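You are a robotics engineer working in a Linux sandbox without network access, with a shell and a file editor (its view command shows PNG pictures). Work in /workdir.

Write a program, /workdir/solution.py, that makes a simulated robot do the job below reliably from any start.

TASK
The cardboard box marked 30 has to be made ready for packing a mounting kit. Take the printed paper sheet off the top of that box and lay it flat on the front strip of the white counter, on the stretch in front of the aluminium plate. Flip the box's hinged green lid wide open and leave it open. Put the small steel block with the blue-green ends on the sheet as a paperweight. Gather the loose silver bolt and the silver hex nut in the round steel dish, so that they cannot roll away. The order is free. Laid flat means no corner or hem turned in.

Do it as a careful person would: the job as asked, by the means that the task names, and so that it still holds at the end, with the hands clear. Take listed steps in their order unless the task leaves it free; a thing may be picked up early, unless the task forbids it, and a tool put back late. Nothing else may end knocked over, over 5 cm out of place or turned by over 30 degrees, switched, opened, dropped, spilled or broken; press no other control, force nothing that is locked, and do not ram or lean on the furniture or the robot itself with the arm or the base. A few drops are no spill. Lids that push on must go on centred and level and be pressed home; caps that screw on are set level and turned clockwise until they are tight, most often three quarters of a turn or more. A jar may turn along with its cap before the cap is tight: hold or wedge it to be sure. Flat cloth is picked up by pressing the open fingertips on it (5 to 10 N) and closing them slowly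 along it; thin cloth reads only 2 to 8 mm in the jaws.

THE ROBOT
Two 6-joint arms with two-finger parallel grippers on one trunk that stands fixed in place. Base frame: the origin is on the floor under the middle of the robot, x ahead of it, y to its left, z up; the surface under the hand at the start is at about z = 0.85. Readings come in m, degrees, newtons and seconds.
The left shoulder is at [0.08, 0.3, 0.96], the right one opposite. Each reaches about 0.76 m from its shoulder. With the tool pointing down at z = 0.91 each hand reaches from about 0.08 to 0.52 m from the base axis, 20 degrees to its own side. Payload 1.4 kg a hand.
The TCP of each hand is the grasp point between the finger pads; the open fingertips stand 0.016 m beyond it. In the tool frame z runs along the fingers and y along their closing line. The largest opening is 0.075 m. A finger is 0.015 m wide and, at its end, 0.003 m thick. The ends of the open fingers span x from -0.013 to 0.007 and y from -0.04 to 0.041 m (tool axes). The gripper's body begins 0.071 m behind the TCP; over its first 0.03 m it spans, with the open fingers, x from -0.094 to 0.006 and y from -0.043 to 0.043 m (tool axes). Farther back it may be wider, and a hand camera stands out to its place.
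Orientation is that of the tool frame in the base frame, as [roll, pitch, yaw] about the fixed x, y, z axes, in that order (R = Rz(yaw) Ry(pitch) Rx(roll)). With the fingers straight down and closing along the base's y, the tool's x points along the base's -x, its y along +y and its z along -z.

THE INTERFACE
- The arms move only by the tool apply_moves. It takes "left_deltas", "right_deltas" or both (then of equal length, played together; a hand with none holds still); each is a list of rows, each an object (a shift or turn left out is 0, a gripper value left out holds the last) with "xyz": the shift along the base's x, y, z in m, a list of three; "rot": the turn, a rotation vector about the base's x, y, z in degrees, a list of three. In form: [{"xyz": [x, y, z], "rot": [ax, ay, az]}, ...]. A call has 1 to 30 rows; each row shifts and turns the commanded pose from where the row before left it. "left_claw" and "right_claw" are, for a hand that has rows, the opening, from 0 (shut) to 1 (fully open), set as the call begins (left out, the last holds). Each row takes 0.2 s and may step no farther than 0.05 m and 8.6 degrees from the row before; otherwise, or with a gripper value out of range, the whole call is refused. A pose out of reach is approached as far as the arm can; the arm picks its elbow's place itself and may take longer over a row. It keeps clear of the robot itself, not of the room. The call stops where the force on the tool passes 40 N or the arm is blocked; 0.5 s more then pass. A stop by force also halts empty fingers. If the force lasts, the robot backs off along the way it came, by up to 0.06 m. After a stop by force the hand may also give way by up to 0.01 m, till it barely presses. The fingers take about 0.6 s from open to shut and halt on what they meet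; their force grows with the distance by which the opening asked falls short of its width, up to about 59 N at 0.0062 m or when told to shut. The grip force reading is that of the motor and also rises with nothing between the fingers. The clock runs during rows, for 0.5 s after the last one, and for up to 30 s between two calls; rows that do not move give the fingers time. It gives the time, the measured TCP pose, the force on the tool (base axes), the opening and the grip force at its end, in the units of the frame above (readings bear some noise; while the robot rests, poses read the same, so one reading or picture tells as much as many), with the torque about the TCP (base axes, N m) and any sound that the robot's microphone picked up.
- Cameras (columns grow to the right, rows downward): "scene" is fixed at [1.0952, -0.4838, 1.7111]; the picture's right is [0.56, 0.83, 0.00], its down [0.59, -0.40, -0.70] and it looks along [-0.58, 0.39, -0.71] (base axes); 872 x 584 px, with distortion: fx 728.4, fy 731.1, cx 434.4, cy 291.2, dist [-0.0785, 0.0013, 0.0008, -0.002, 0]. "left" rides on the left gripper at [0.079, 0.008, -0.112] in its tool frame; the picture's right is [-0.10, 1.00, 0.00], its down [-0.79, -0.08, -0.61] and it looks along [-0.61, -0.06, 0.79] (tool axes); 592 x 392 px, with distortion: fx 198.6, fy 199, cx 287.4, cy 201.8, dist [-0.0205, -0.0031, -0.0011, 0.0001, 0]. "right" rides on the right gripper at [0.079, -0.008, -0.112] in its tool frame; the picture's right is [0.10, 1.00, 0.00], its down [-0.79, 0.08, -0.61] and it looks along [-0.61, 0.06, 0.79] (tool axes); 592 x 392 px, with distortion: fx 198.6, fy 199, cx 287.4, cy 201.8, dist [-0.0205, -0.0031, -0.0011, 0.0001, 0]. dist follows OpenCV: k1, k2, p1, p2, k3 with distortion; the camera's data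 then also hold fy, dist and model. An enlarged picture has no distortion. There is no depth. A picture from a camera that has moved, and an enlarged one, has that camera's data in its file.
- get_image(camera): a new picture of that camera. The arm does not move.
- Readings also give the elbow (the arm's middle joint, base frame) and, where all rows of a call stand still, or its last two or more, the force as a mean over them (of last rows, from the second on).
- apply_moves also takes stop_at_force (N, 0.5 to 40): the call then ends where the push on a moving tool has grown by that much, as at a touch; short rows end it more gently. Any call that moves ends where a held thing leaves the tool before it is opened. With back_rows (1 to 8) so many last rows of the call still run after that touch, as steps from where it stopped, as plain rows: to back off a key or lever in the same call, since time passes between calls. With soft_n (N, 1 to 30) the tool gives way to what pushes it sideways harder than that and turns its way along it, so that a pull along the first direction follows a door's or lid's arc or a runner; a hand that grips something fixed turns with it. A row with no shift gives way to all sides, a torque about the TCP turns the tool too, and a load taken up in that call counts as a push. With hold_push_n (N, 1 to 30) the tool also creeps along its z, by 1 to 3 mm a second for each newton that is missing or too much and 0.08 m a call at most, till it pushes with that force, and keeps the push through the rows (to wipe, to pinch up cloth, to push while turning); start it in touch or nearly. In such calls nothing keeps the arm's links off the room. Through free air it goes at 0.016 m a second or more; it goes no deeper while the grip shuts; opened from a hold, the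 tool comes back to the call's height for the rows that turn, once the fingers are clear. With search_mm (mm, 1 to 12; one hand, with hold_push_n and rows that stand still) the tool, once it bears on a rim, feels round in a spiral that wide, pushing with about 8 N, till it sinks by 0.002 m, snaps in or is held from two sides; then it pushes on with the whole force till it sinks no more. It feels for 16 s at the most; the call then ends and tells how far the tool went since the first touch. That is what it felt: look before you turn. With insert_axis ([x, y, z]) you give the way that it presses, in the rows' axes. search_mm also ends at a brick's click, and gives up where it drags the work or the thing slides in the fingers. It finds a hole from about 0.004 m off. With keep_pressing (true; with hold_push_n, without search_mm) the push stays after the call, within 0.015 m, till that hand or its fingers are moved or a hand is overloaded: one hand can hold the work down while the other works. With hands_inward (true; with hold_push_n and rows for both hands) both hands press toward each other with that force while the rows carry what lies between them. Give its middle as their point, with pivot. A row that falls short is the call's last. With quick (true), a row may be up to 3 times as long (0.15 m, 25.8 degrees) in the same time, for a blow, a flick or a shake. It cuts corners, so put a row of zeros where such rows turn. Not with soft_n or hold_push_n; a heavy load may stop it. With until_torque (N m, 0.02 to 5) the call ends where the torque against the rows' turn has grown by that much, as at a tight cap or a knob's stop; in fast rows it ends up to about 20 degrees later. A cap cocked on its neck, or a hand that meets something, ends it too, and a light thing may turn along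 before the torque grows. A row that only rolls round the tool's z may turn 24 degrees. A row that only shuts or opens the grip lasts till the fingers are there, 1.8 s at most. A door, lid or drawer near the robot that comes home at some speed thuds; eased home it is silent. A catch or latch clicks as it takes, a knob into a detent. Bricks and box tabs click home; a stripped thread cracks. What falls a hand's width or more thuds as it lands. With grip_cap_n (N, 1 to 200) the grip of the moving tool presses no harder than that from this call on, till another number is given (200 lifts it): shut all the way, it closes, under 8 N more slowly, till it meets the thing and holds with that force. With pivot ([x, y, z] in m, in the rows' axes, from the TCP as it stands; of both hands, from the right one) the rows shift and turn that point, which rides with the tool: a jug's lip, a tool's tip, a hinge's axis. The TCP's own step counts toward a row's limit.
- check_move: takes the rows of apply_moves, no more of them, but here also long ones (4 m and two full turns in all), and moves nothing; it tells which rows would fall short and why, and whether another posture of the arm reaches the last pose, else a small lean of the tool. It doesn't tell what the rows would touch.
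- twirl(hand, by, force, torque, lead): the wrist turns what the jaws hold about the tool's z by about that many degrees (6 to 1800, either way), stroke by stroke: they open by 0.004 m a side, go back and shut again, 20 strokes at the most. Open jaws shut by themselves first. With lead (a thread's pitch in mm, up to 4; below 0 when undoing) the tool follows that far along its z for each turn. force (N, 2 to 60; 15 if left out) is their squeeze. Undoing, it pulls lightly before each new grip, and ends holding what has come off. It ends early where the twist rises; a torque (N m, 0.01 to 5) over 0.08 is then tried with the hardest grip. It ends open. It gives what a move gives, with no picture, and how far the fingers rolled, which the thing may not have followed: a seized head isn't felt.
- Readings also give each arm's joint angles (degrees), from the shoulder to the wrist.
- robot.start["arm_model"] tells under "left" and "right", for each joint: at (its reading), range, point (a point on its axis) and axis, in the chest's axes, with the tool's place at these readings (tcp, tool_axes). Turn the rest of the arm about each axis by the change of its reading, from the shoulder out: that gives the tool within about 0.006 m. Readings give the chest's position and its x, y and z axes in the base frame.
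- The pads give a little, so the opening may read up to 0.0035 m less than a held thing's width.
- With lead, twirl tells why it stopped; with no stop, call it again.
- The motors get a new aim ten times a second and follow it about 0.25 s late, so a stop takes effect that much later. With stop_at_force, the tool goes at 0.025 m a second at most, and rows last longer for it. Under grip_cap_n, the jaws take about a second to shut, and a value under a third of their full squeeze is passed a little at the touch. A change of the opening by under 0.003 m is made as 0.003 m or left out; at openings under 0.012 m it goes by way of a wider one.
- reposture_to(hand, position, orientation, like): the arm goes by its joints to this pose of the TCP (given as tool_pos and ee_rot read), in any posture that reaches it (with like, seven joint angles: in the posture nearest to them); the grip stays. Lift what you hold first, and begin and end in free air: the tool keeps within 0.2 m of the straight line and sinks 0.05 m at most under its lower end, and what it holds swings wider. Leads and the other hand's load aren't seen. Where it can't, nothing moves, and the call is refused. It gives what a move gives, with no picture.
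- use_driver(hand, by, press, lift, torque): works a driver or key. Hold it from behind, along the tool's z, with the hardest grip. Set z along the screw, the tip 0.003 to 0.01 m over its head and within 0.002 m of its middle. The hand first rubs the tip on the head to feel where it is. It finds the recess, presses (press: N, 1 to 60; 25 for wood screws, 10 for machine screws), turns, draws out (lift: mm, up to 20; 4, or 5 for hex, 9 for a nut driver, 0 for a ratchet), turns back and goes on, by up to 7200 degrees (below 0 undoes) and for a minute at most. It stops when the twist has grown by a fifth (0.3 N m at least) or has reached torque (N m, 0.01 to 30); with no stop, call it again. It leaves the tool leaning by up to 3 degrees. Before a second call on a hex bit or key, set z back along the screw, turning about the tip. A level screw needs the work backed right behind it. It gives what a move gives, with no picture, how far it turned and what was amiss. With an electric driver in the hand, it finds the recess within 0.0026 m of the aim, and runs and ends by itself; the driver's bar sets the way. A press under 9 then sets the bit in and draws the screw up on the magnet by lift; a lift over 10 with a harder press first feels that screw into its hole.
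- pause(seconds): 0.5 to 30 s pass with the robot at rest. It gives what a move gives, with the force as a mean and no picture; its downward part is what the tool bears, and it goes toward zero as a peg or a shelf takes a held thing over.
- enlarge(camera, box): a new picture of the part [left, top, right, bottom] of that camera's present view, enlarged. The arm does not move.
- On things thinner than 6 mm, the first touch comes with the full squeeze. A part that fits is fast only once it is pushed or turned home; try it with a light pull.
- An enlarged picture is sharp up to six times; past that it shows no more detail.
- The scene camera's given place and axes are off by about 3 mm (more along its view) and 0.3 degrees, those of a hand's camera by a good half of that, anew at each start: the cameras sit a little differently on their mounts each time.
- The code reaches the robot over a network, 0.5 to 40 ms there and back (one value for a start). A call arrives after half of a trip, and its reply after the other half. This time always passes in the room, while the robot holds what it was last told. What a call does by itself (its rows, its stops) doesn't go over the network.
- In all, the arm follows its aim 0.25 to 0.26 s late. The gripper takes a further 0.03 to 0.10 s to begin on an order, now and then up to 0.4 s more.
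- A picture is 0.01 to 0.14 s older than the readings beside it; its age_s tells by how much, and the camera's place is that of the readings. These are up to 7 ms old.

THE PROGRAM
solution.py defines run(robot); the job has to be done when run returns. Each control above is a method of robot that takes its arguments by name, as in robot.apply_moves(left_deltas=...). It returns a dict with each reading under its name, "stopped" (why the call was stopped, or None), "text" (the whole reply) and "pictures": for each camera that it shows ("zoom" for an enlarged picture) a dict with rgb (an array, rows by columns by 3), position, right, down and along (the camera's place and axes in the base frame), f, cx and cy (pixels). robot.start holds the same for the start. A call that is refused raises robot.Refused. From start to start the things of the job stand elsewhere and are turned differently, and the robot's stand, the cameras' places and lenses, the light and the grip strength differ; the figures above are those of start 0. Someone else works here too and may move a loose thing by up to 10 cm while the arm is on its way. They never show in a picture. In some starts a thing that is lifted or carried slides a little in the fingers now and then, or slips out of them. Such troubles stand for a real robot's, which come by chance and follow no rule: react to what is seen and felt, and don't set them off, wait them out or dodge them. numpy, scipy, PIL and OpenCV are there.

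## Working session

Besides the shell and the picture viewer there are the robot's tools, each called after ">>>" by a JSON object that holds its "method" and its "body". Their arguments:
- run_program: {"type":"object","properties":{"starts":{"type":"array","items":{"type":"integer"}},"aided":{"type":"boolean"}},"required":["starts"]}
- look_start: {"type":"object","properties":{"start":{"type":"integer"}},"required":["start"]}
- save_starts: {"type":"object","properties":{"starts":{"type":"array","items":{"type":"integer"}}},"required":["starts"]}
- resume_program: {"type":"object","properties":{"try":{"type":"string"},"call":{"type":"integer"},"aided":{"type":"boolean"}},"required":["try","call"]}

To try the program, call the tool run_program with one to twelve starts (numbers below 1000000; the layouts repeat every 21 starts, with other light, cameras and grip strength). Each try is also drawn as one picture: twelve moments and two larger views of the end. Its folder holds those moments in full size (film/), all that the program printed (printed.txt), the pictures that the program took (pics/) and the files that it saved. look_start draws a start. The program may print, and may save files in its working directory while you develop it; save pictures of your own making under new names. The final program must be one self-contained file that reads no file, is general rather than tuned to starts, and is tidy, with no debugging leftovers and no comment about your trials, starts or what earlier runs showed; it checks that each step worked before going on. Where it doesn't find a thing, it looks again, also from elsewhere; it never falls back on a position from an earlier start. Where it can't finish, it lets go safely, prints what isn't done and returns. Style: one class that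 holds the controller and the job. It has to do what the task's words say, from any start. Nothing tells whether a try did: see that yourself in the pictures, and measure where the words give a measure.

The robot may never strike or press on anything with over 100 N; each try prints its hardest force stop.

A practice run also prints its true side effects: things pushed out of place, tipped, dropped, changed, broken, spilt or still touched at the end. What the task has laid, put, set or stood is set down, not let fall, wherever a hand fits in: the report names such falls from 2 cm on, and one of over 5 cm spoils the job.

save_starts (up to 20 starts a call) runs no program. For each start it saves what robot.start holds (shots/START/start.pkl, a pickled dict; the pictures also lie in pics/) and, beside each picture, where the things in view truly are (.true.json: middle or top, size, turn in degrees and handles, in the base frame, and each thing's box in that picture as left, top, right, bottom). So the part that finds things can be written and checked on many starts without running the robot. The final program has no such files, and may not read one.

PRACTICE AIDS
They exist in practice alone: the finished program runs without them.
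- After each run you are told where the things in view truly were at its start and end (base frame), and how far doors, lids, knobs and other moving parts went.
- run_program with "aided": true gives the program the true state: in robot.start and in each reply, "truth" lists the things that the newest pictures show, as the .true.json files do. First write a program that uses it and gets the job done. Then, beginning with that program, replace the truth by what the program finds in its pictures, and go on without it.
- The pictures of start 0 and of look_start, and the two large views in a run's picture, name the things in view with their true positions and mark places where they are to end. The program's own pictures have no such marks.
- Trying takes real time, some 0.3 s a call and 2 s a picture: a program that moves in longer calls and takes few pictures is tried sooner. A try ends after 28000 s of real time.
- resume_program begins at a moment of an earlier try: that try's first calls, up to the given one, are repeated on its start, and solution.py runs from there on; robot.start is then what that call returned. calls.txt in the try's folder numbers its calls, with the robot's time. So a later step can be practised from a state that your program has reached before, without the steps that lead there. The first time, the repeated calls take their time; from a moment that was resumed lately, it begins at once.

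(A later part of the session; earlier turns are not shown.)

>>> {"method": "run_program", "body": {"starts": [147,150,153,154,155,156,158,159], "aided": true}}

```text
start 147: the program ran to its end; ended at 301 s after 236 calls; force stops 0; side effects: none; picture: runs/078_start147/film.png
truly, at the start (base frame, m): printed paper sheet middle [0.645, 0.045, 0.918], its own corners [[0.591, 0.128, 0.918], [0.592, -0.037, 0.92], [0.699, -0.037, 0.918], [0.698, 0.128, 0.919]], 100% lying open; counter front strip top [0.405, 0.07, 0.85], turned -90.0 degrees; white cardboard box lid middle [0.641, 0.045, 0.916], turned to -0.0 degrees (shut 0.0, open 165.0); small sample block middle [0.428, 0.288, 0.859], turned -81.0 degrees; bolt middle [0.521, -0.231, 0.859], turned 53.0 degrees; parts dish top [0.351, -0.146, 0.864], turned -12.0 degrees; nut middle [0.509, 0.024, 0.854], turned 159.0 degrees; steel parts dish middle [0.351, -0.146, 0.871], turned -12.0 degrees; dark laptop ctrl key middle [0.668, 0.31, 0.868], slid to -0.0 (shut 0.0, open 0.002); dark laptop left key middle [0.669, 0.292, 0.868], slid to -0.0 (shut 0.0, open 0.002); dark laptop alt key middle [0.668, 0.327, 0.868], slid to -0.0 (shut 0.0, open 0.002); dark laptop up key middle [0.67, 0.274, 0.868], slid to -0.0 (shut 0.0, open 0.002); dark laptop down key middle [0.67, 0.256, 0.868], slid to -0.0 (shut 0.0, open 0.002); dark laptop right key middle [0.671, 0.238, 0.868], slid to -0.0 (shut 0.0, open 0.002); dark laptop space key middle [0.665, 0.388, 0.868], slid to -0.0 (shut 0.0, open 0.002); dark laptop slash key middle [0.687, 0.306, 0.868], slid to -0.0 (shut 0.0, open 0.002)
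truly, at the end (base frame, m): printed paper sheet middle [0.426, 0.027, 0.85], its own corners [[0.378, 0.112, 0.85], [0.368, -0.052, 0.852], [0.475, -0.059, 0.85], [0.485, 0.106, 0.851]], 100% lying open; counter front strip top [0.405, 0.07, 0.85], turned -90.0 degrees; white cardboard box lid middle [0.768, 0.046, 0.935], turned to 165.0 degrees (shut 0.0, open 165.0); small sample block middle [0.419, 0.026, 0.86], turned -115.0 degrees; bolt middle [0.371, -0.152, 0.873], turned 73.0 degrees; parts dish top [0.351, -0.146, 0.864], turned -12.0 degrees; nut middle [0.338, -0.13, 0.868], turned 122.0 degrees; steel parts dish middle [0.351, -0.146, 0.871], turned -12.0 degrees; grey laptop network plug middle [0.595, -0.527, 0.862], turned 1.0 degrees; demo flyer middle [0.385, -0.73, 0.85], its own corners [[0.3, -0.827, 0.85], [0.448, -0.842, 0.85], [0.47, -0.633, 0.85], [0.322, -0.618, 0.85]], 100% lying open; dark laptop space key middle [0.665, 0.388, 0.868], slid to -0.0 (shut 0.0, open 0.002); dark laptop alt key middle [0.668, 0.327, 0.868], slid to -0.0 (shut 0.0, open 0.002); dark laptop ctrl key middle [0.668, 0.31, 0.868], slid to -0.0 (shut 0.0, open 0.002); suction tool middle [0.67, -0.192, 1.026], turned 87.0 degrees; dark laptop alt key middle [0.663, 0.448, 0.868], slid to -0.0 (shut 0.0, open 0.002); grey laptop ctrl key middle [0.622, -0.562, 0.873], slid to -0.0 (shut 0.0, open 0.002)
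truly, parts that move: white cardboard box lid turns from 0 (shut) to 165 (open) degrees: -0 at the start, -0 to 165 on the way, 165 at the end; dark laptop ctrl key slides from 0 (shut) to 2 (open) mm: -0 at the start, -0 to -0 on the way, -0 at the end; dark laptop left key slides from 0 (shut) to 2 (open) mm: -0 at the start, -0 to -0 on the way, -0 at the end; dark laptop alt key slides from 0 (shut) to 2 (open) mm: -0 at the start, -0 to -0 on the way, -0 at the end; dark laptop up key slides from 0 (shut) to 2 (open) mm: -0 at the start, -0 to -0 on the way, -0 at the end; dark laptop down key slides from 0 (shut) to 2 (open) mm: -0 at the start, -0 to -0 on the way, -0 at the end; dark laptop right key slides from 0 (shut) to 2 (open) mm: -0 at the start, -0 to -0 on the way, -0 at the end; dark laptop space key slides from 0 (shut) to 2 (open) mm: -0 at the start, -0 to -0 on the way, -0 at the end
#236 The job is done.

start 150: the program ran to its end; ended at 304 s after 237 calls; force stops 0; side effects: none; picture: runs/078_start150/film.png
truly, at the start (base frame, m): printed paper sheet middle [0.645, 0.045, 0.918], its own corners [[0.591, 0.128, 0.918], [0.592, -0.037, 0.92], [0.699, -0.037, 0.918], [0.698, 0.128, 0.919]], 100% lying open; counter front strip top [0.405, 0.07, 0.85], turned -90.0 degrees; white cardboard box lid middle [0.641, 0.045, 0.916], turned to -0.0 degrees (shut 0.0, open 165.0); small sample block middle [0.378, 0.216, 0.859], turned -42.0 degrees; bolt middle [0.521, -0.194, 0.859], turned 98.0 degrees; parts dish top [0.355, -0.207, 0.864], turned -71.0 degrees; nut middle [0.536, 0.037, 0.854], turned 74.0 degrees; steel parts dish middle [0.355, -0.207, 0.871], turned -71.0 degrees; grey laptop network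 plug middle [0.595, -0.527, 0.862], turned 1.0 degrees; suction tool middle [0.67, -0.192, 1.026], turned 87.0 degrees; dark laptop ctrl key middle [0.668, 0.31, 0.868], slid to -0.0 (shut 0.0, open 0.002); dark laptop left key middle [0.669, 0.292, 0.868], slid to -0.0 (shut 0.0, open 0.002); dark laptop alt key middle [0.668, 0.327, 0.868], slid to -0.0 (shut 0.0, open 0.002); dark laptop up key middle [0.67, 0.274, 0.868], slid to -0.0 (shut 0.0, open 0.002); dark laptop down key middle [0.67, 0.256, 0.868], slid to -0.0 (shut 0.0, open 0.002); dark laptop right key middle [0.671, 0.238, 0.868], slid to -0.0 (shut 0.0, open 0.002)
truly, at the end (base frame, m): printed paper sheet middle [0.425, 0.013, 0.85], its own corners [[0.37, 0.094, 0.85], [0.373, -0.071, 0.852], [0.48, -0.069, 0.85], [0.477, 0.096, 0.851]], 100% lying open; counter front strip top [0.405, 0.07, 0.85], turned -90.0 degrees; white cardboard box lid middle [0.773, 0.047, 0.935], turned to 165.0 degrees (shut 0.0, open 165.0); small sample block middle [0.424, 0.003, 0.86], turned -66.0 degrees; bolt middle [0.371, -0.202, 0.873], turned 103.0 degrees; parts dish top [0.355, -0.207, 0.864], turned -71.0 degrees; nut middle [0.337, -0.205, 0.868], turned 76.0 degrees; steel parts dish middle [0.355, -0.207, 0.871], turned -71.0 degrees; grey laptop network plug middle [0.595, -0.527, 0.862], turned 1.0 degrees; demo flyer middle [0.385, -0.73, 0.85], its own corners [[0.3, -0.827, 0.85], [0.448, -0.842, 0.85], [0.47, -0.633, 0.85], [0.322, -0.618, 0.85]], 100% lying open; dark laptop space key middle [0.665, 0.388, 0.868], slid to -0.0 (shut 0.0, open 0.002); dark laptop alt key middle [0.668, 0.327, 0.868], slid to -0.0 (shut 0.0, open 0.002); grey laptop ctrl key middle [0.622, -0.562, 0.873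], slid to -0.0 (shut 0.0, open 0.002); dark laptop ctrl key middle [0.668, 0.31, 0.868], slid to -0.0 (shut 0.0, open 0.002); dark laptop alt key middle [0.663, 0.448, 0.868], slid to -0.0 (shut 0.0, open 0.002); dark laptop left key middle [0.669, 0.292, 0.868], slid to -0.0 (shut 0.0, open 0.002)
truly, parts that move: white cardboard box lid turns from 0 (shut) to 165 (open) degrees: -0 at the start, -0 to 165 on the way, 165 at the end; dark laptop ctrl key slides from 0 (shut) to 2 (open) mm: -0 at the start, -0 to -0 on the way, -0 at the end; dark laptop left key slides from 0 (shut) to 2 (open) mm: -0 at the start, -0 to -0 on the way, -0 at the end; dark laptop alt key slides from 0 (shut) to 2 (open) mm: -0 at the start, -0 to -0 on the way, -0 at the end; dark laptop up key slides from 0 (shut) to 2 (open) mm: -0 at the start, -0 to -0 on the way, -0 at the end; dark laptop down key slides from 0 (shut) to 2 (open) mm: -0 at the start, -0 to -0 on the way, -0 at the end; dark laptop right key slides from 0 (shut) to 2 (open) mm: -0 at the start, -0 to -0 on the way, -0 at the end; grey laptop ctrl key slides from 0 (shut) to 2 (open) mm: -0 at the start, -0 to -0 on the way, -0 at the end
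#237 The job is done.

start 153: the program ran to its end; ended at 316 s after 238 calls; force stops 0; side effects: none; picture: runs/078_start153/film.png
truly, at the start (base frame, m): printed paper sheet middle [0.645, 0.045, 0.918], its own corners [[0.591, 0.128, 0.918], [0.592, -0.037, 0.92], [0.699, -0.037, 0.918], [0.698, 0.128, 0.919]], 100% lying open; counter front strip top [0.405, 0.07, 0.85], turned -90.0 degrees; white cardboard box lid middle [0.641, 0.045, 0.916], turned to -0.0 degrees (shut 0.0, open 165.0); small sample block middle [0.467, 0.219, 0.859], turned -86.0 degrees; bolt middle [0.513, -0.278, 0.859], turned -9.0 degrees; parts dish top [0.337, -0.105, 0.864], turned 166.0 degrees; nut middle [0.539, -0.147, 0.854], turned 93.0 degrees; steel parts dish middle [0.337, -0.105, 0.871], turned 166.0 degrees; dark laptop ctrl key middle [0.668, 0.31, 0.868], slid to -0.0 (shut 0.0, open 0.002); dark laptop left key middle [0.669, 0.292, 0.868], slid to -0.0 (shut 0.0, open 0.002); dark laptop alt key middle [0.668, 0.327, 0.868], slid to -0.0 (shut 0.0, open 0.002); dark laptop up key middle [0.67, 0.274, 0.868], slid to -0.0 (shut 0.0, open 0.002); dark laptop down key middle [0.67, 0.256, 0.868], slid to -0.0 (shut 0.0, open 0.002); dark laptop right key middle [0.671, 0.238, 0.868], slid to -0.0 (shut 0.0, open 0.002); dark laptop space key middle [0.665, 0.388, 0.868], slid to -0.0 (shut 0.0, open 0.002); dark laptop slash key middle [0.687, 0.306, 0.868], slid to -0.0 (shut 0.0, open 0.002)
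truly, at the end (base frame, m): printed paper sheet middle [0.44, 0.058, 0.85], its own corners [[0.389, 0.142, 0.85], [0.384, -0.023, 0.852], [0.491, -0.025, 0.85], [0.496, 0.14, 0.851]], 100% lying open; counter front strip top [0.405, 0.07, 0.85], turned -90.0 degrees; white cardboard box lid middle [0.771, 0.047, 0.935], turned to 165.0 degrees (shut 0.0, open 165.0); small sample block middle [0.435, 0.067, 0.86], turned -127.0 degrees; bolt middle [0.345, -0.122, 0.873], turned 20.0 degrees; parts dish top [0.337, -0.105, 0.864], turned 166.0 degrees; nut middle [0.317, -0.092, 0.868], turned 93.0 degrees; steel parts dish middle [0.337, -0.105, 0.871], turned 166.0 degrees; grey laptop network plug middle [0.595, -0.527, 0.862], turned 1.0 degrees; demo flyer middle [0.385, -0.73, 0.85], its own corners [[0.3, -0.827, 0.85], [0.448, -0.842, 0.85], [0.47, -0.633, 0.85], [0.322, -0.618, 0.85]], 100% lying open; dark laptop space key middle [0.665, 0.388, 0.868], slid to -0.0 (shut 0.0, open 0.002); dark laptop alt key middle [0.668, 0.327, 0.868], slid to -0.0 (shut 0.0, open 0.002); dark laptop ctrl key middle [0.668, 0.31, 0.868], slid to -0.0 (shut 0.0, open 0.002); suction tool middle [0.67, -0.192, 1.026], turned 87.0 degrees; dark laptop left key middle [0.669, 0.292, 0.868], slid to -0.0 (shut 0.0, open 0.002); dark laptop alt key middle [0.663, 0.448, 0.868], slid to -0.0 (shut 0.0, open 0.002)
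truly, parts that move: white cardboard box lid turns from 0 (shut) to 165 (open) degrees: -0 at the start, -0 to 165 on the way, 165 at the end; dark laptop ctrl key slides from 0 (shut) to 2 (open) mm: -0 at the start, -0 to -0 on the way, -0 at the end; dark laptop left key slides from 0 (shut) to 2 (open) mm: -0 at the start, -0 to -0 on the way, -0 at the end; dark laptop alt key slides from 0 (shut) to 2 (open) mm: -0 at the start, -0 to -0 on the way, -0 at the end; dark laptop up key slides from 0 (shut) to 2 (open) mm: -0 at the start, -0 to -0 on the way, -0 at the end; dark laptop down key slides from 0 (shut) to 2 (open) mm: -0 at the start, -0 to -0 on the way, -0 at the end; dark laptop right key slides from 0 (shut) to 2 (open) mm: -0 at the start, -0 to -0 on the way, -0 at the end; dark laptop space key slides from 0 (shut) to 2 (open) mm: -0 at the start, -0 to -0 on the way, -0 at the end
#186 Starting a step afresh: the block is not where it was.
#238 The job is done.

start 154: the program ran to its end; ended at 305 s after 236 calls; force stops 0; side effects: none; picture: runs/078_start154/film.png
truly, at the start (base frame, m): printed paper sheet middle [0.645, 0.045, 0.918], its own corners [[0.591, 0.128, 0.918], [0.592, -0.037, 0.92], [0.699, -0.037, 0.918], [0.698, 0.128, 0.919]], 100% lying open; counter front strip top [0.405, 0.07, 0.85], turned -90.0 degrees; white cardboard box lid middle [0.641, 0.045, 0.916], turned to -0.0 degrees (shut 0.0, open 165.0); small sample block middle [0.402, 0.396, 0.859], turned -55.0 degrees; bolt middle [0.507, -0.149, 0.859], turned -157.0 degrees; parts dish top [0.352, -0.192, 0.864], turned -112.0 degrees; nut middle [0.531, -0.082, 0.854], turned -131.0 degrees; steel parts dish middle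 [0.352, -0.192, 0.871], turned -112.0 degrees; grey laptop network plug middle [0.595, -0.527, 0.862], turned 1.0 degrees; suction tool middle [0.67, -0.192, 1.026], turned 87.0 degrees; dark laptop ctrl key middle [0.668, 0.31, 0.868], slid to -0.0 (shut 0.0, open 0.002); dark laptop alt key middle [0.668, 0.327, 0.868], slid to -0.0 (shut 0.0, open 0.002); dark laptop left key middle [0.669, 0.292, 0.868], slid to -0.0 (shut 0.0, open 0.002); dark laptop up key middle [0.67, 0.274, 0.868], slid to -0.0 (shut 0.0, open 0.002); dark laptop down key middle [0.67, 0.256, 0.868], slid to -0.0 (shut 0.0, open 0.002); dark laptop space key middle [0.665, 0.388, 0.868], slid to -0.0 (shut 0.0, open 0.002)
truly, at the end (base frame, m): printed paper sheet middle [0.428, 0.007, 0.85], its own corners [[0.372, 0.088, 0.85], [0.377, -0.076, 0.852], [0.483, -0.073, 0.85], [0.479, 0.091, 0.851]], 100% lying open; counter front strip top [0.405, 0.07, 0.85], turned -90.0 degrees; white cardboard box lid middle [0.765, 0.046, 0.94], turned to 159.3 degrees (shut 0.0, open 165.0); small sample block middle [0.428, -0.011, 0.86], turned -86.0 degrees; bolt middle [0.344, -0.186, 0.873], turned -157.0 degrees; parts dish top [0.352, -0.192, 0.864], turned -112.0 degrees; nut middle [0.37, -0.207, 0.868], turned -157.0 degrees; steel parts dish middle [0.352, -0.192, 0.871], turned -112.0 degrees; grey laptop network plug middle [0.595, -0.527, 0.862], turned 1.0 degrees; dark laptop space key middle [0.665, 0.388, 0.868], slid to -0.0 (shut 0.0, open 0.002); demo flyer middle [0.385, -0.73, 0.85], its own corners [[0.3, -0.827, 0.85], [0.448, -0.842, 0.85], [0.47, -0.633, 0.85], [0.322, -0.618, 0.85]], 100% lying open; suction tool middle [0.67, -0.192, 1.026], turned 87.0 degrees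; dark laptop alt key middle [0.668, 0.327, 0.868], slid to -0.0 (shut 0.0, open 0.002); dark laptop ctrl key middle [0.668, 0.31, 0.868], slid to -0.0 (shut 0.0, open 0.002); dark laptop alt key middle [0.663, 0.448, 0.868], slid to -0.0 (shut 0.0, open 0.002); dark laptop left key middle [0.669, 0.292, 0.868], slid to -0.0 (shut 0.0, open 0.002)
truly, parts that move: white cardboard box lid turns from 0 (shut) to 165 (open) degrees: -0 at the start, -0 to 159.3 on the way, 159.3 at the end; dark laptop ctrl key slides from 0 (shut) to 2 (open) mm: -0 at the start, -0 to -0 on the way, -0 at the end; dark laptop alt key slides from 0 (shut) to 2 (open) mm: -0 at the start, -0 to -0 on the way, -0 at the end; dark laptop left key slides from 0 (shut) to 2 (open) mm: -0 at the start, -0 to -0 on the way, -0 at the end; dark laptop up key slides from 0 (shut) to 2 (open) mm: -0 at the start, -0 to -0 on the way, -0 at the end; dark laptop down key slides from 0 (shut) to 2 (open) mm: -0 at the start, -0 to -0 on the way, -0 at the end; dark laptop space key slides from 0 (shut) to 2 (open) mm: -0 at the start, -0 to -0 on the way, -0 at the end; grey laptop ctrl key slides from 0 (shut) to 2 (open) mm: -0 at the start, -0 to -0 on the way, -0 at the end
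#236 The job is done.

start 155: the program ran to its end; ended at 358 s after 280 calls; force stops 0; side effects: none; picture: runs/078_start155/film.png
truly, at the start (base frame, m): printed paper sheet middle [0.695, -0.105, 0.918], its own corners [[0.641, -0.022, 0.918], [0.642, -0.187, 0.92], [0.749, -0.187, 0.918], [0.748, -0.022, 0.919]], 100% lying open; counter front strip top [0.455, -0.08, 0.85], turned -90.0 degrees; white cardboard box lid middle [0.691, -0.105, 0.916], turned to -0.0 degrees (shut 0.0, open 165.0); small sample block middle [0.52, 0.132, 0.859], turned -116.0 degrees; bolt middle [0.585, -0.433, 0.859], turned 29.0 degrees; parts dish top [0.42, -0.46, 0.864], turned 45.0 degrees; nut middle [0.494, -0.178, 0.854], turned -44.0 degrees; steel parts dish middle [0.42, -0.46, 0.871], turned 45.0 degrees; dark laptop menu key middle [0.712, 0.316, 0.868], slid to -0.0 (shut 0.0, open 0.002); dark laptop alt key middle [0.713, 0.298, 0.868], slid to -0.0 (shut 0.0, open 0.002); dark laptop ctrl key middle [0.711, 0.354, 0.868], slid to -0.0 (shut 0.0, open 0.002); dark laptop space key middle [0.715, 0.238, 0.868], slid to -0.0 (shut 0.0, open 0.002); dark laptop C key middle [0.732, 0.281, 0.868], slid to -0.0 (shut 0.0, open 0.002); dark laptop shift key middle [0.73, 0.346, 0.868], slid to -0.0 (shut 0.0, open 0.002); dark laptop V key middle [0.733, 0.263, 0.868], slid to -0.0 (shut 0.0, open 0.002); dark laptop B key middle [0.734, 0.245, 0.868], slid to -0.0 (shut 0.0, open 0.002)
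truly, at the end (base frame, m): printed paper sheet middle [0.479, -0.136, 0.85], its own corners [[0.418, -0.059, 0.85], [0.433, -0.223, 0.852], [0.54, -0.213, 0.85], [0.524, -0.049, 0.851]], 100% lying open; counter front strip top [0.455, -0.08, 0.85], turned -90.0 degrees; white cardboard box lid middle [0.819, -0.104, 0.937], turned to 162.2 degrees (shut 0.0, open 165.0); small sample block middle [0.498, -0.143, 0.86], turned 138.0 degrees; bolt middle [0.432, -0.476, 0.873], turned 20.0 degrees; parts dish top [0.42, -0.46, 0.864], turned 45.0 degrees; nut middle [0.417, -0.436, 0.868], turned -52.0 degrees; steel parts dish middle [0.42, -0.46, 0.871], turned 45.0 degrees
truly, parts that move: white cardboard box lid turns from 0 (shut) to 165 (open) degrees: -0 at the start, -0 to 162.2 on the way, 162.2 at the end; dark laptop menu key slides from 0 (shut) to 2 (open) mm: -0 at the start, -0 to -0 on the way, -0 at the end; dark laptop alt key slides from 0 (shut) to 2 (open) mm: -0 at the start, -0 to -0 on the way, -0 at the end; dark laptop ctrl key slides from 0 (shut) to 2 (open) mm: -0 at the start, -0 to -0 on the way, -0 at the end; dark laptop space key slides from 0 (shut) to 2 (open) mm: -0 at the start, -0 to -0 on the way, -0 at the end; dark laptop C key slides from 0 (shut) to 2 (open) mm: -0 at the start, -0 to -0 on the way, -0 at the end; dark laptop shift key slides from 0 (shut) to 2 (open) mm: -0 at the start, -0 to -0 on the way, -0 at the end; dark laptop V key slides from 0 (shut) to 2 (open) mm: -0 at the start, -0 to -0 on the way, -0 at the end
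#210 Starting a step afresh: the place for the block is out of reach.
#280 The job is done.

start 156: the program ran to its end; ended at 319 s after 253 calls; force stops 0; side effects: none; picture: runs/078_start156/film.png
truly, at the start (base frame, m): printed paper sheet middle [0.695, -0.105, 0.918], its own corners [[0.641, -0.022, 0.918], [0.642, -0.187, 0.92], [0.749, -0.187, 0.918], [0.748, -0.022, 0.919]], 100% lying open; counter front strip top [0.455, -0.08, 0.85], turned -90.0 degrees; white cardboard box lid middle [0.691, -0.105, 0.916], turned to -0.0 degrees (shut 0.0, open 165.0); small sample block middle [0.376, 0.193, 0.859], turned -26.0 degrees; bolt middle [0.472, -0.295, 0.859], turned -50.0 degrees; parts dish top [0.463, -0.477, 0.864], turned -113.0 degrees; nut middle [0.513, -0.231, 0.854], turned -127.0 degrees; steel parts dish middle [0.463, -0.477, 0.871], turned -113.0 degrees; dark laptop menu key middle [0.712, 0.316, 0.868], slid to -0.0 (shut 0.0, open 0.002); dark laptop alt key middle [0.713, 0.298, 0.868], slid to -0.0 (shut 0.0, open 0.002); dark laptop fn key middle [0.712, 0.334, 0.868], slid to -0.0 (shut 0.0, open 0.002); dark laptop ctrl key middle [0.711, 0.354, 0.868], slid to -0.0 (shut 0.0, open 0.002); dark laptop network plug middle [0.705, 0.394, 0.86], turned 2.0 degrees; dark laptop space key middle [0.715, 0.238, 0.868], slid to -0.0 (shut 0.0, open 0.002); dark laptop Z key middle [0.731, 0.317, 0.868], slid to -0.0 (shut 0.0, open 0.002); dark laptop X key middle [0.732, 0.299, 0.868], slid to -0.0 (shut 0.0, open 0.002)
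truly, at the end (base frame, m): printed paper sheet middle [0.473, -0.138, 0.85], its own corners [[0.42, -0.054, 0.85], [0.418, -0.219, 0.852], [0.525, -0.221, 0.85], [0.527, -0.056, 0.851]], 100% lying open; counter front strip top [0.455, -0.08, 0.85], turned -90.0 degrees; white cardboard box lid middle [0.821, -0.107, 0.935], turned to 165.0 degrees (shut 0.0, open 165.0); small sample block middle [0.485, -0.129, 0.86], turned -53.0 degrees; bolt middle [0.447, -0.477, 0.873], turned -73.0 degrees; parts dish top [0.463, -0.477, 0.864], turned -113.0 degrees; nut middle [0.481, -0.478, 0.868], turned -160.0 degrees; steel parts dish middle [0.463, -0.477, 0.871], turned -113.0 degrees
truly, parts that move: white cardboard box lid turns from 0 (shut) to 165 (open) degrees: -0 at the start, -0 to 165 on the way, 165 at the end; dark laptop menu key slides from 0 (shut) to 2 (open) mm: -0 at the start, -0 to -0 on the way, -0 at the end; dark laptop alt key slides from 0 (shut) to 2 (open) mm: -0 at the start, -0 to -0 on the way, -0 at the end; dark laptop fn key slides from 0 (shut) to 2 (open) mm: -0 at the start, -0 to -0 on the way, -0 at the end; dark laptop ctrl key slides from 0 (shut) to 2 (open) mm: -0 at the start, -0 to -0 on the way, -0 at the end; dark laptop space key slides from 0 (shut) to 2 (open) mm: -0 at the start, -0 to -0 on the way, -0 at the end; dark laptop Z key slides from 0 (shut) to 2 (open) mm: -0 at the start, -0 to -0 on the way, -0 at the end; dark laptop X key slides from 0 (shut) to 2 (open) mm: -0 at the start, -0 to -0 on the way, -0 at the end
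#253 The job is done.

start 158: the program ran to its end; ended at 327 s after 248 calls; force stops 0; side effects: none; picture: runs/078_start158/film.png
truly, at the start (base frame, m): printed paper sheet middle [0.695, 0.145, 0.918], its own corners [[0.641, 0.228, 0.918], [0.642, 0.063, 0.92], [0.749, 0.063, 0.918], [0.748, 0.228, 0.919]], 100% lying open; counter front strip top [0.455, 0.17, 0.85], turned -90.0 degrees; white cardboard box lid middle [0.691, 0.145, 0.916], turned to -0.0 degrees (shut 0.0, open 165.0); small sample block middle [0.481, 0.452, 0.859], turned 160.0 degrees; bolt middle [0.502, -0.062, 0.859], turned 106.0 degrees; parts dish top [0.445, -0.226, 0.864], turned -109.0 degrees; nut middle [0.431, 0.033, 0.854], turned -128.0 degrees; steel parts dish middle [0.445, -0.226, 0.871], turned -109.0 degrees; dark laptop right key middle [0.721, 0.338, 0.868], slid to -0.0 (shut 0.0, open 0.002); dark laptop down key middle [0.72, 0.356, 0.868], slid to -0.0 (shut 0.0, open 0.002); dark laptop up key middle [0.72, 0.374, 0.868], slid to -0.0 (shut 0.0, open 0.002); dark laptop left key middle [0.719, 0.392, 0.868], slid to -0.0 (shut 0.0, open 0.002); white cardboard box middle [0.696, 0.145, 0.886], turned -90.0 degrees; dark laptop ctrl key middle [0.718, 0.41, 0.868], slid to -0.0 (shut 0.0, open 0.002); dark laptop alt key middle [0.718, 0.427, 0.868], slid to -0.0 (shut 0.0, open 0.002); dark laptop end key middle [0.74, 0.339, 0.868], slid to -0.0 (shut 0.0, open 0.002)
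truly, at the end (base frame, m): printed paper sheet middle [0.475, 0.115, 0.85], its own corners [[0.42, 0.196, 0.85], [0.423, 0.031, 0.852], [0.53, 0.033, 0.85], [0.527, 0.198, 0.851]], 100% lying open; counter front strip top [0.455, 0.17, 0.85], turned -90.0 degrees; white cardboard box lid middle [0.823, 0.146, 0.935], turned to 165.0 degrees (shut 0.0, open 165.0); small sample block middle [0.479, 0.099, 0.86], turned 115.0 degrees; bolt middle [0.462, -0.228, 0.873], turned 80.0 degrees; parts dish top [0.445, -0.226, 0.864], turned -109.0 degrees; nut middle [0.44, -0.228, 0.868], turned -167.0 degrees; steel parts dish middle [0.445, -0.226, 0.871], turned -109.0 degrees; demo flyer middle [0.435, -0.63, 0.85], its own corners [[0.35, -0.727, 0.85], [0.498, -0.742, 0.85], [0.52, -0.533, 0.85], [0.372, -0.518, 0.85]], 100% lying open; grey laptop network plug middle [0.645, -0.427, 0.862], turned 1.0 degrees; grey laptop ctrl key middle [0.672, -0.462, 0.873], slid to -0.0 (shut 0.0, open 0.002); grey laptop fn key middle [0.672, -0.482, 0.873], slid to -0.0 (shut 0.0, open 0.002)
truly, parts that move: white cardboard box lid turns from 0 (shut) to 165 (open) degrees: -0 at the start, -0 to 165 on the way, 165 at the end; dark laptop right key slides from 0 (shut) to 2 (open) mm: -0 at the start, -0 to -0 on the way, -0 at the end; dark laptop down key slides from 0 (shut) to 2 (open) mm: -0 at the start, -0 to -0 on the way, -0 at the end; dark laptop up key slides from 0 (shut) to 2 (open) mm: -0 at the start, -0 to -0 on the way, -0 at the end; dark laptop left key slides from 0 (shut) to 2 (open) mm: -0 at the start, -0 to -0 on the way, -0 at the end; dark laptop ctrl key slides from 0 (shut) to 2 (open) mm: -0 at the start, -0 to -0 on the way, -0 at the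 end; dark laptop alt key slides from 0 (shut) to 2 (open) mm: -0 at the start, -0 to -0 on the way, -0 at the end; dark laptop end key slides from 0 (shut) to 2 (open) mm: -0 at the start, -0 to -0 on the way, -0 at the end
#21 Starting a step afresh: the bolt is not where it was.
#248 The job is done.

start 159: the program ran to its end; ended at 375 s after 301 calls; force stops 0; side effects: none; picture: runs/078_start159/film.png
truly, at the start (base frame, m): printed paper sheet middle [0.695, 0.095, 0.918], its own corners [[0.641, 0.178, 0.918], [0.642, 0.013, 0.92], [0.749, 0.013, 0.918], [0.748, 0.178, 0.919]], 100% lying open; counter front strip top [0.455, 0.12, 0.85], turned -90.0 degrees; white cardboard box lid middle [0.691, 0.095, 0.916], turned to -0.0 degrees (shut 0.0, open 165.0); small sample block middle [0.572, 0.362, 0.859], turned 79.0 degrees; bolt middle [0.442, -0.114, 0.859], turned -129.0 degrees; parts dish top [0.419, -0.28, 0.864], turned -35.0 degrees; nut middle [0.507, 0.06, 0.854], turned -102.0 degrees; steel parts dish middle [0.419, -0.28, 0.871], turned -35.0 degrees; dark laptop down key middle [0.72, 0.306, 0.868], slid to -0.0 (shut 0.0, open 0.002); dark laptop up key middle [0.72, 0.324, 0.868], slid to -0.0 (shut 0.0, open 0.002); dark laptop right key middle [0.721, 0.288, 0.868], slid to -0.0 (shut 0.0, open 0.002); dark laptop left key middle [0.719, 0.342, 0.868], slid to -0.0 (shut 0.0, open 0.002); dark laptop ctrl key middle [0.718, 0.36, 0.868], slid to -0.0 (shut 0.0, open 0.002); dark laptop alt key middle [0.718, 0.377, 0.868], slid to -0.0 (shut 0.0, open 0.002); dark laptop shift key middle [0.738, 0.322, 0.868], slid to -0.0 (shut 0.0, open 0.002); dark laptop end key middle [0.74, 0.289, 0.868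], slid to -0.0 (shut 0.0, open 0.002)
truly, at the end (base frame, m): printed paper sheet middle [0.481, 0.061, 0.85], its own corners [[0.426, 0.143, 0.85], [0.429, -0.022, 0.852], [0.536, -0.021, 0.85], [0.533, 0.144, 0.851]], 100% lying open; counter front strip top [0.455, 0.12, 0.85], turned -90.0 degrees; white cardboard box lid middle [0.82, 0.098, 0.935], turned to 165.0 degrees (shut 0.0, open 165.0); small sample block middle [0.488, 0.056, 0.86], turned 43.0 degrees; bolt middle [0.411, -0.266, 0.873], turned -153.0 degrees; parts dish top [0.419, -0.28, 0.864], turned -35.0 degrees; nut middle [0.418, -0.304, 0.868], turned -144.0 degrees; steel parts dish middle [0.419, -0.28, 0.871], turned -35.0 degrees; demo flyer middle [0.435, -0.68, 0.85], its own corners [[0.35, -0.777, 0.85], [0.498, -0.792, 0.85], [0.52, -0.583, 0.85], [0.372, -0.568, 0.85]], 100% lying open; grey laptop network plug middle [0.645, -0.477, 0.862], turned 1.0 degrees
truly, parts that move: white cardboard box lid turns from 0 (shut) to 165 (open) degrees: -0 at the start, -0 to 165 on the way, 165 at the end; dark laptop down key slides from 0 (shut) to 2 (open) mm: -0 at the start, -0 to -0 on the way, -0 at the end; dark laptop up key slides from 0 (shut) to 2 (open) mm: -0 at the start, -0 to -0 on the way, -0 at the end; dark laptop right key slides from 0 (shut) to 2 (open) mm: -0 at the start, -0 to -0 on the way, -0 at the end; dark laptop left key slides from 0 (shut) to 2 (open) mm: -0 at the start, -0 to -0 on the way, -0 at the end; dark laptop ctrl key slides from 0 (shut) to 2 (open) mm: -0 at the start, -0 to -0 on the way, -0 at the end; dark laptop alt key slides from 0 (shut) to 2 (open) mm: -0 at the start, -0 to -0 on the way, -0 at the end; dark laptop shift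 key slides from 0 (shut) to 2 (open) mm: -0 at the start, -0 to -0 on the way, -0 at the end
#88 Starting a step afresh: the nut is not between the fingers.
#301 The job is done.
```

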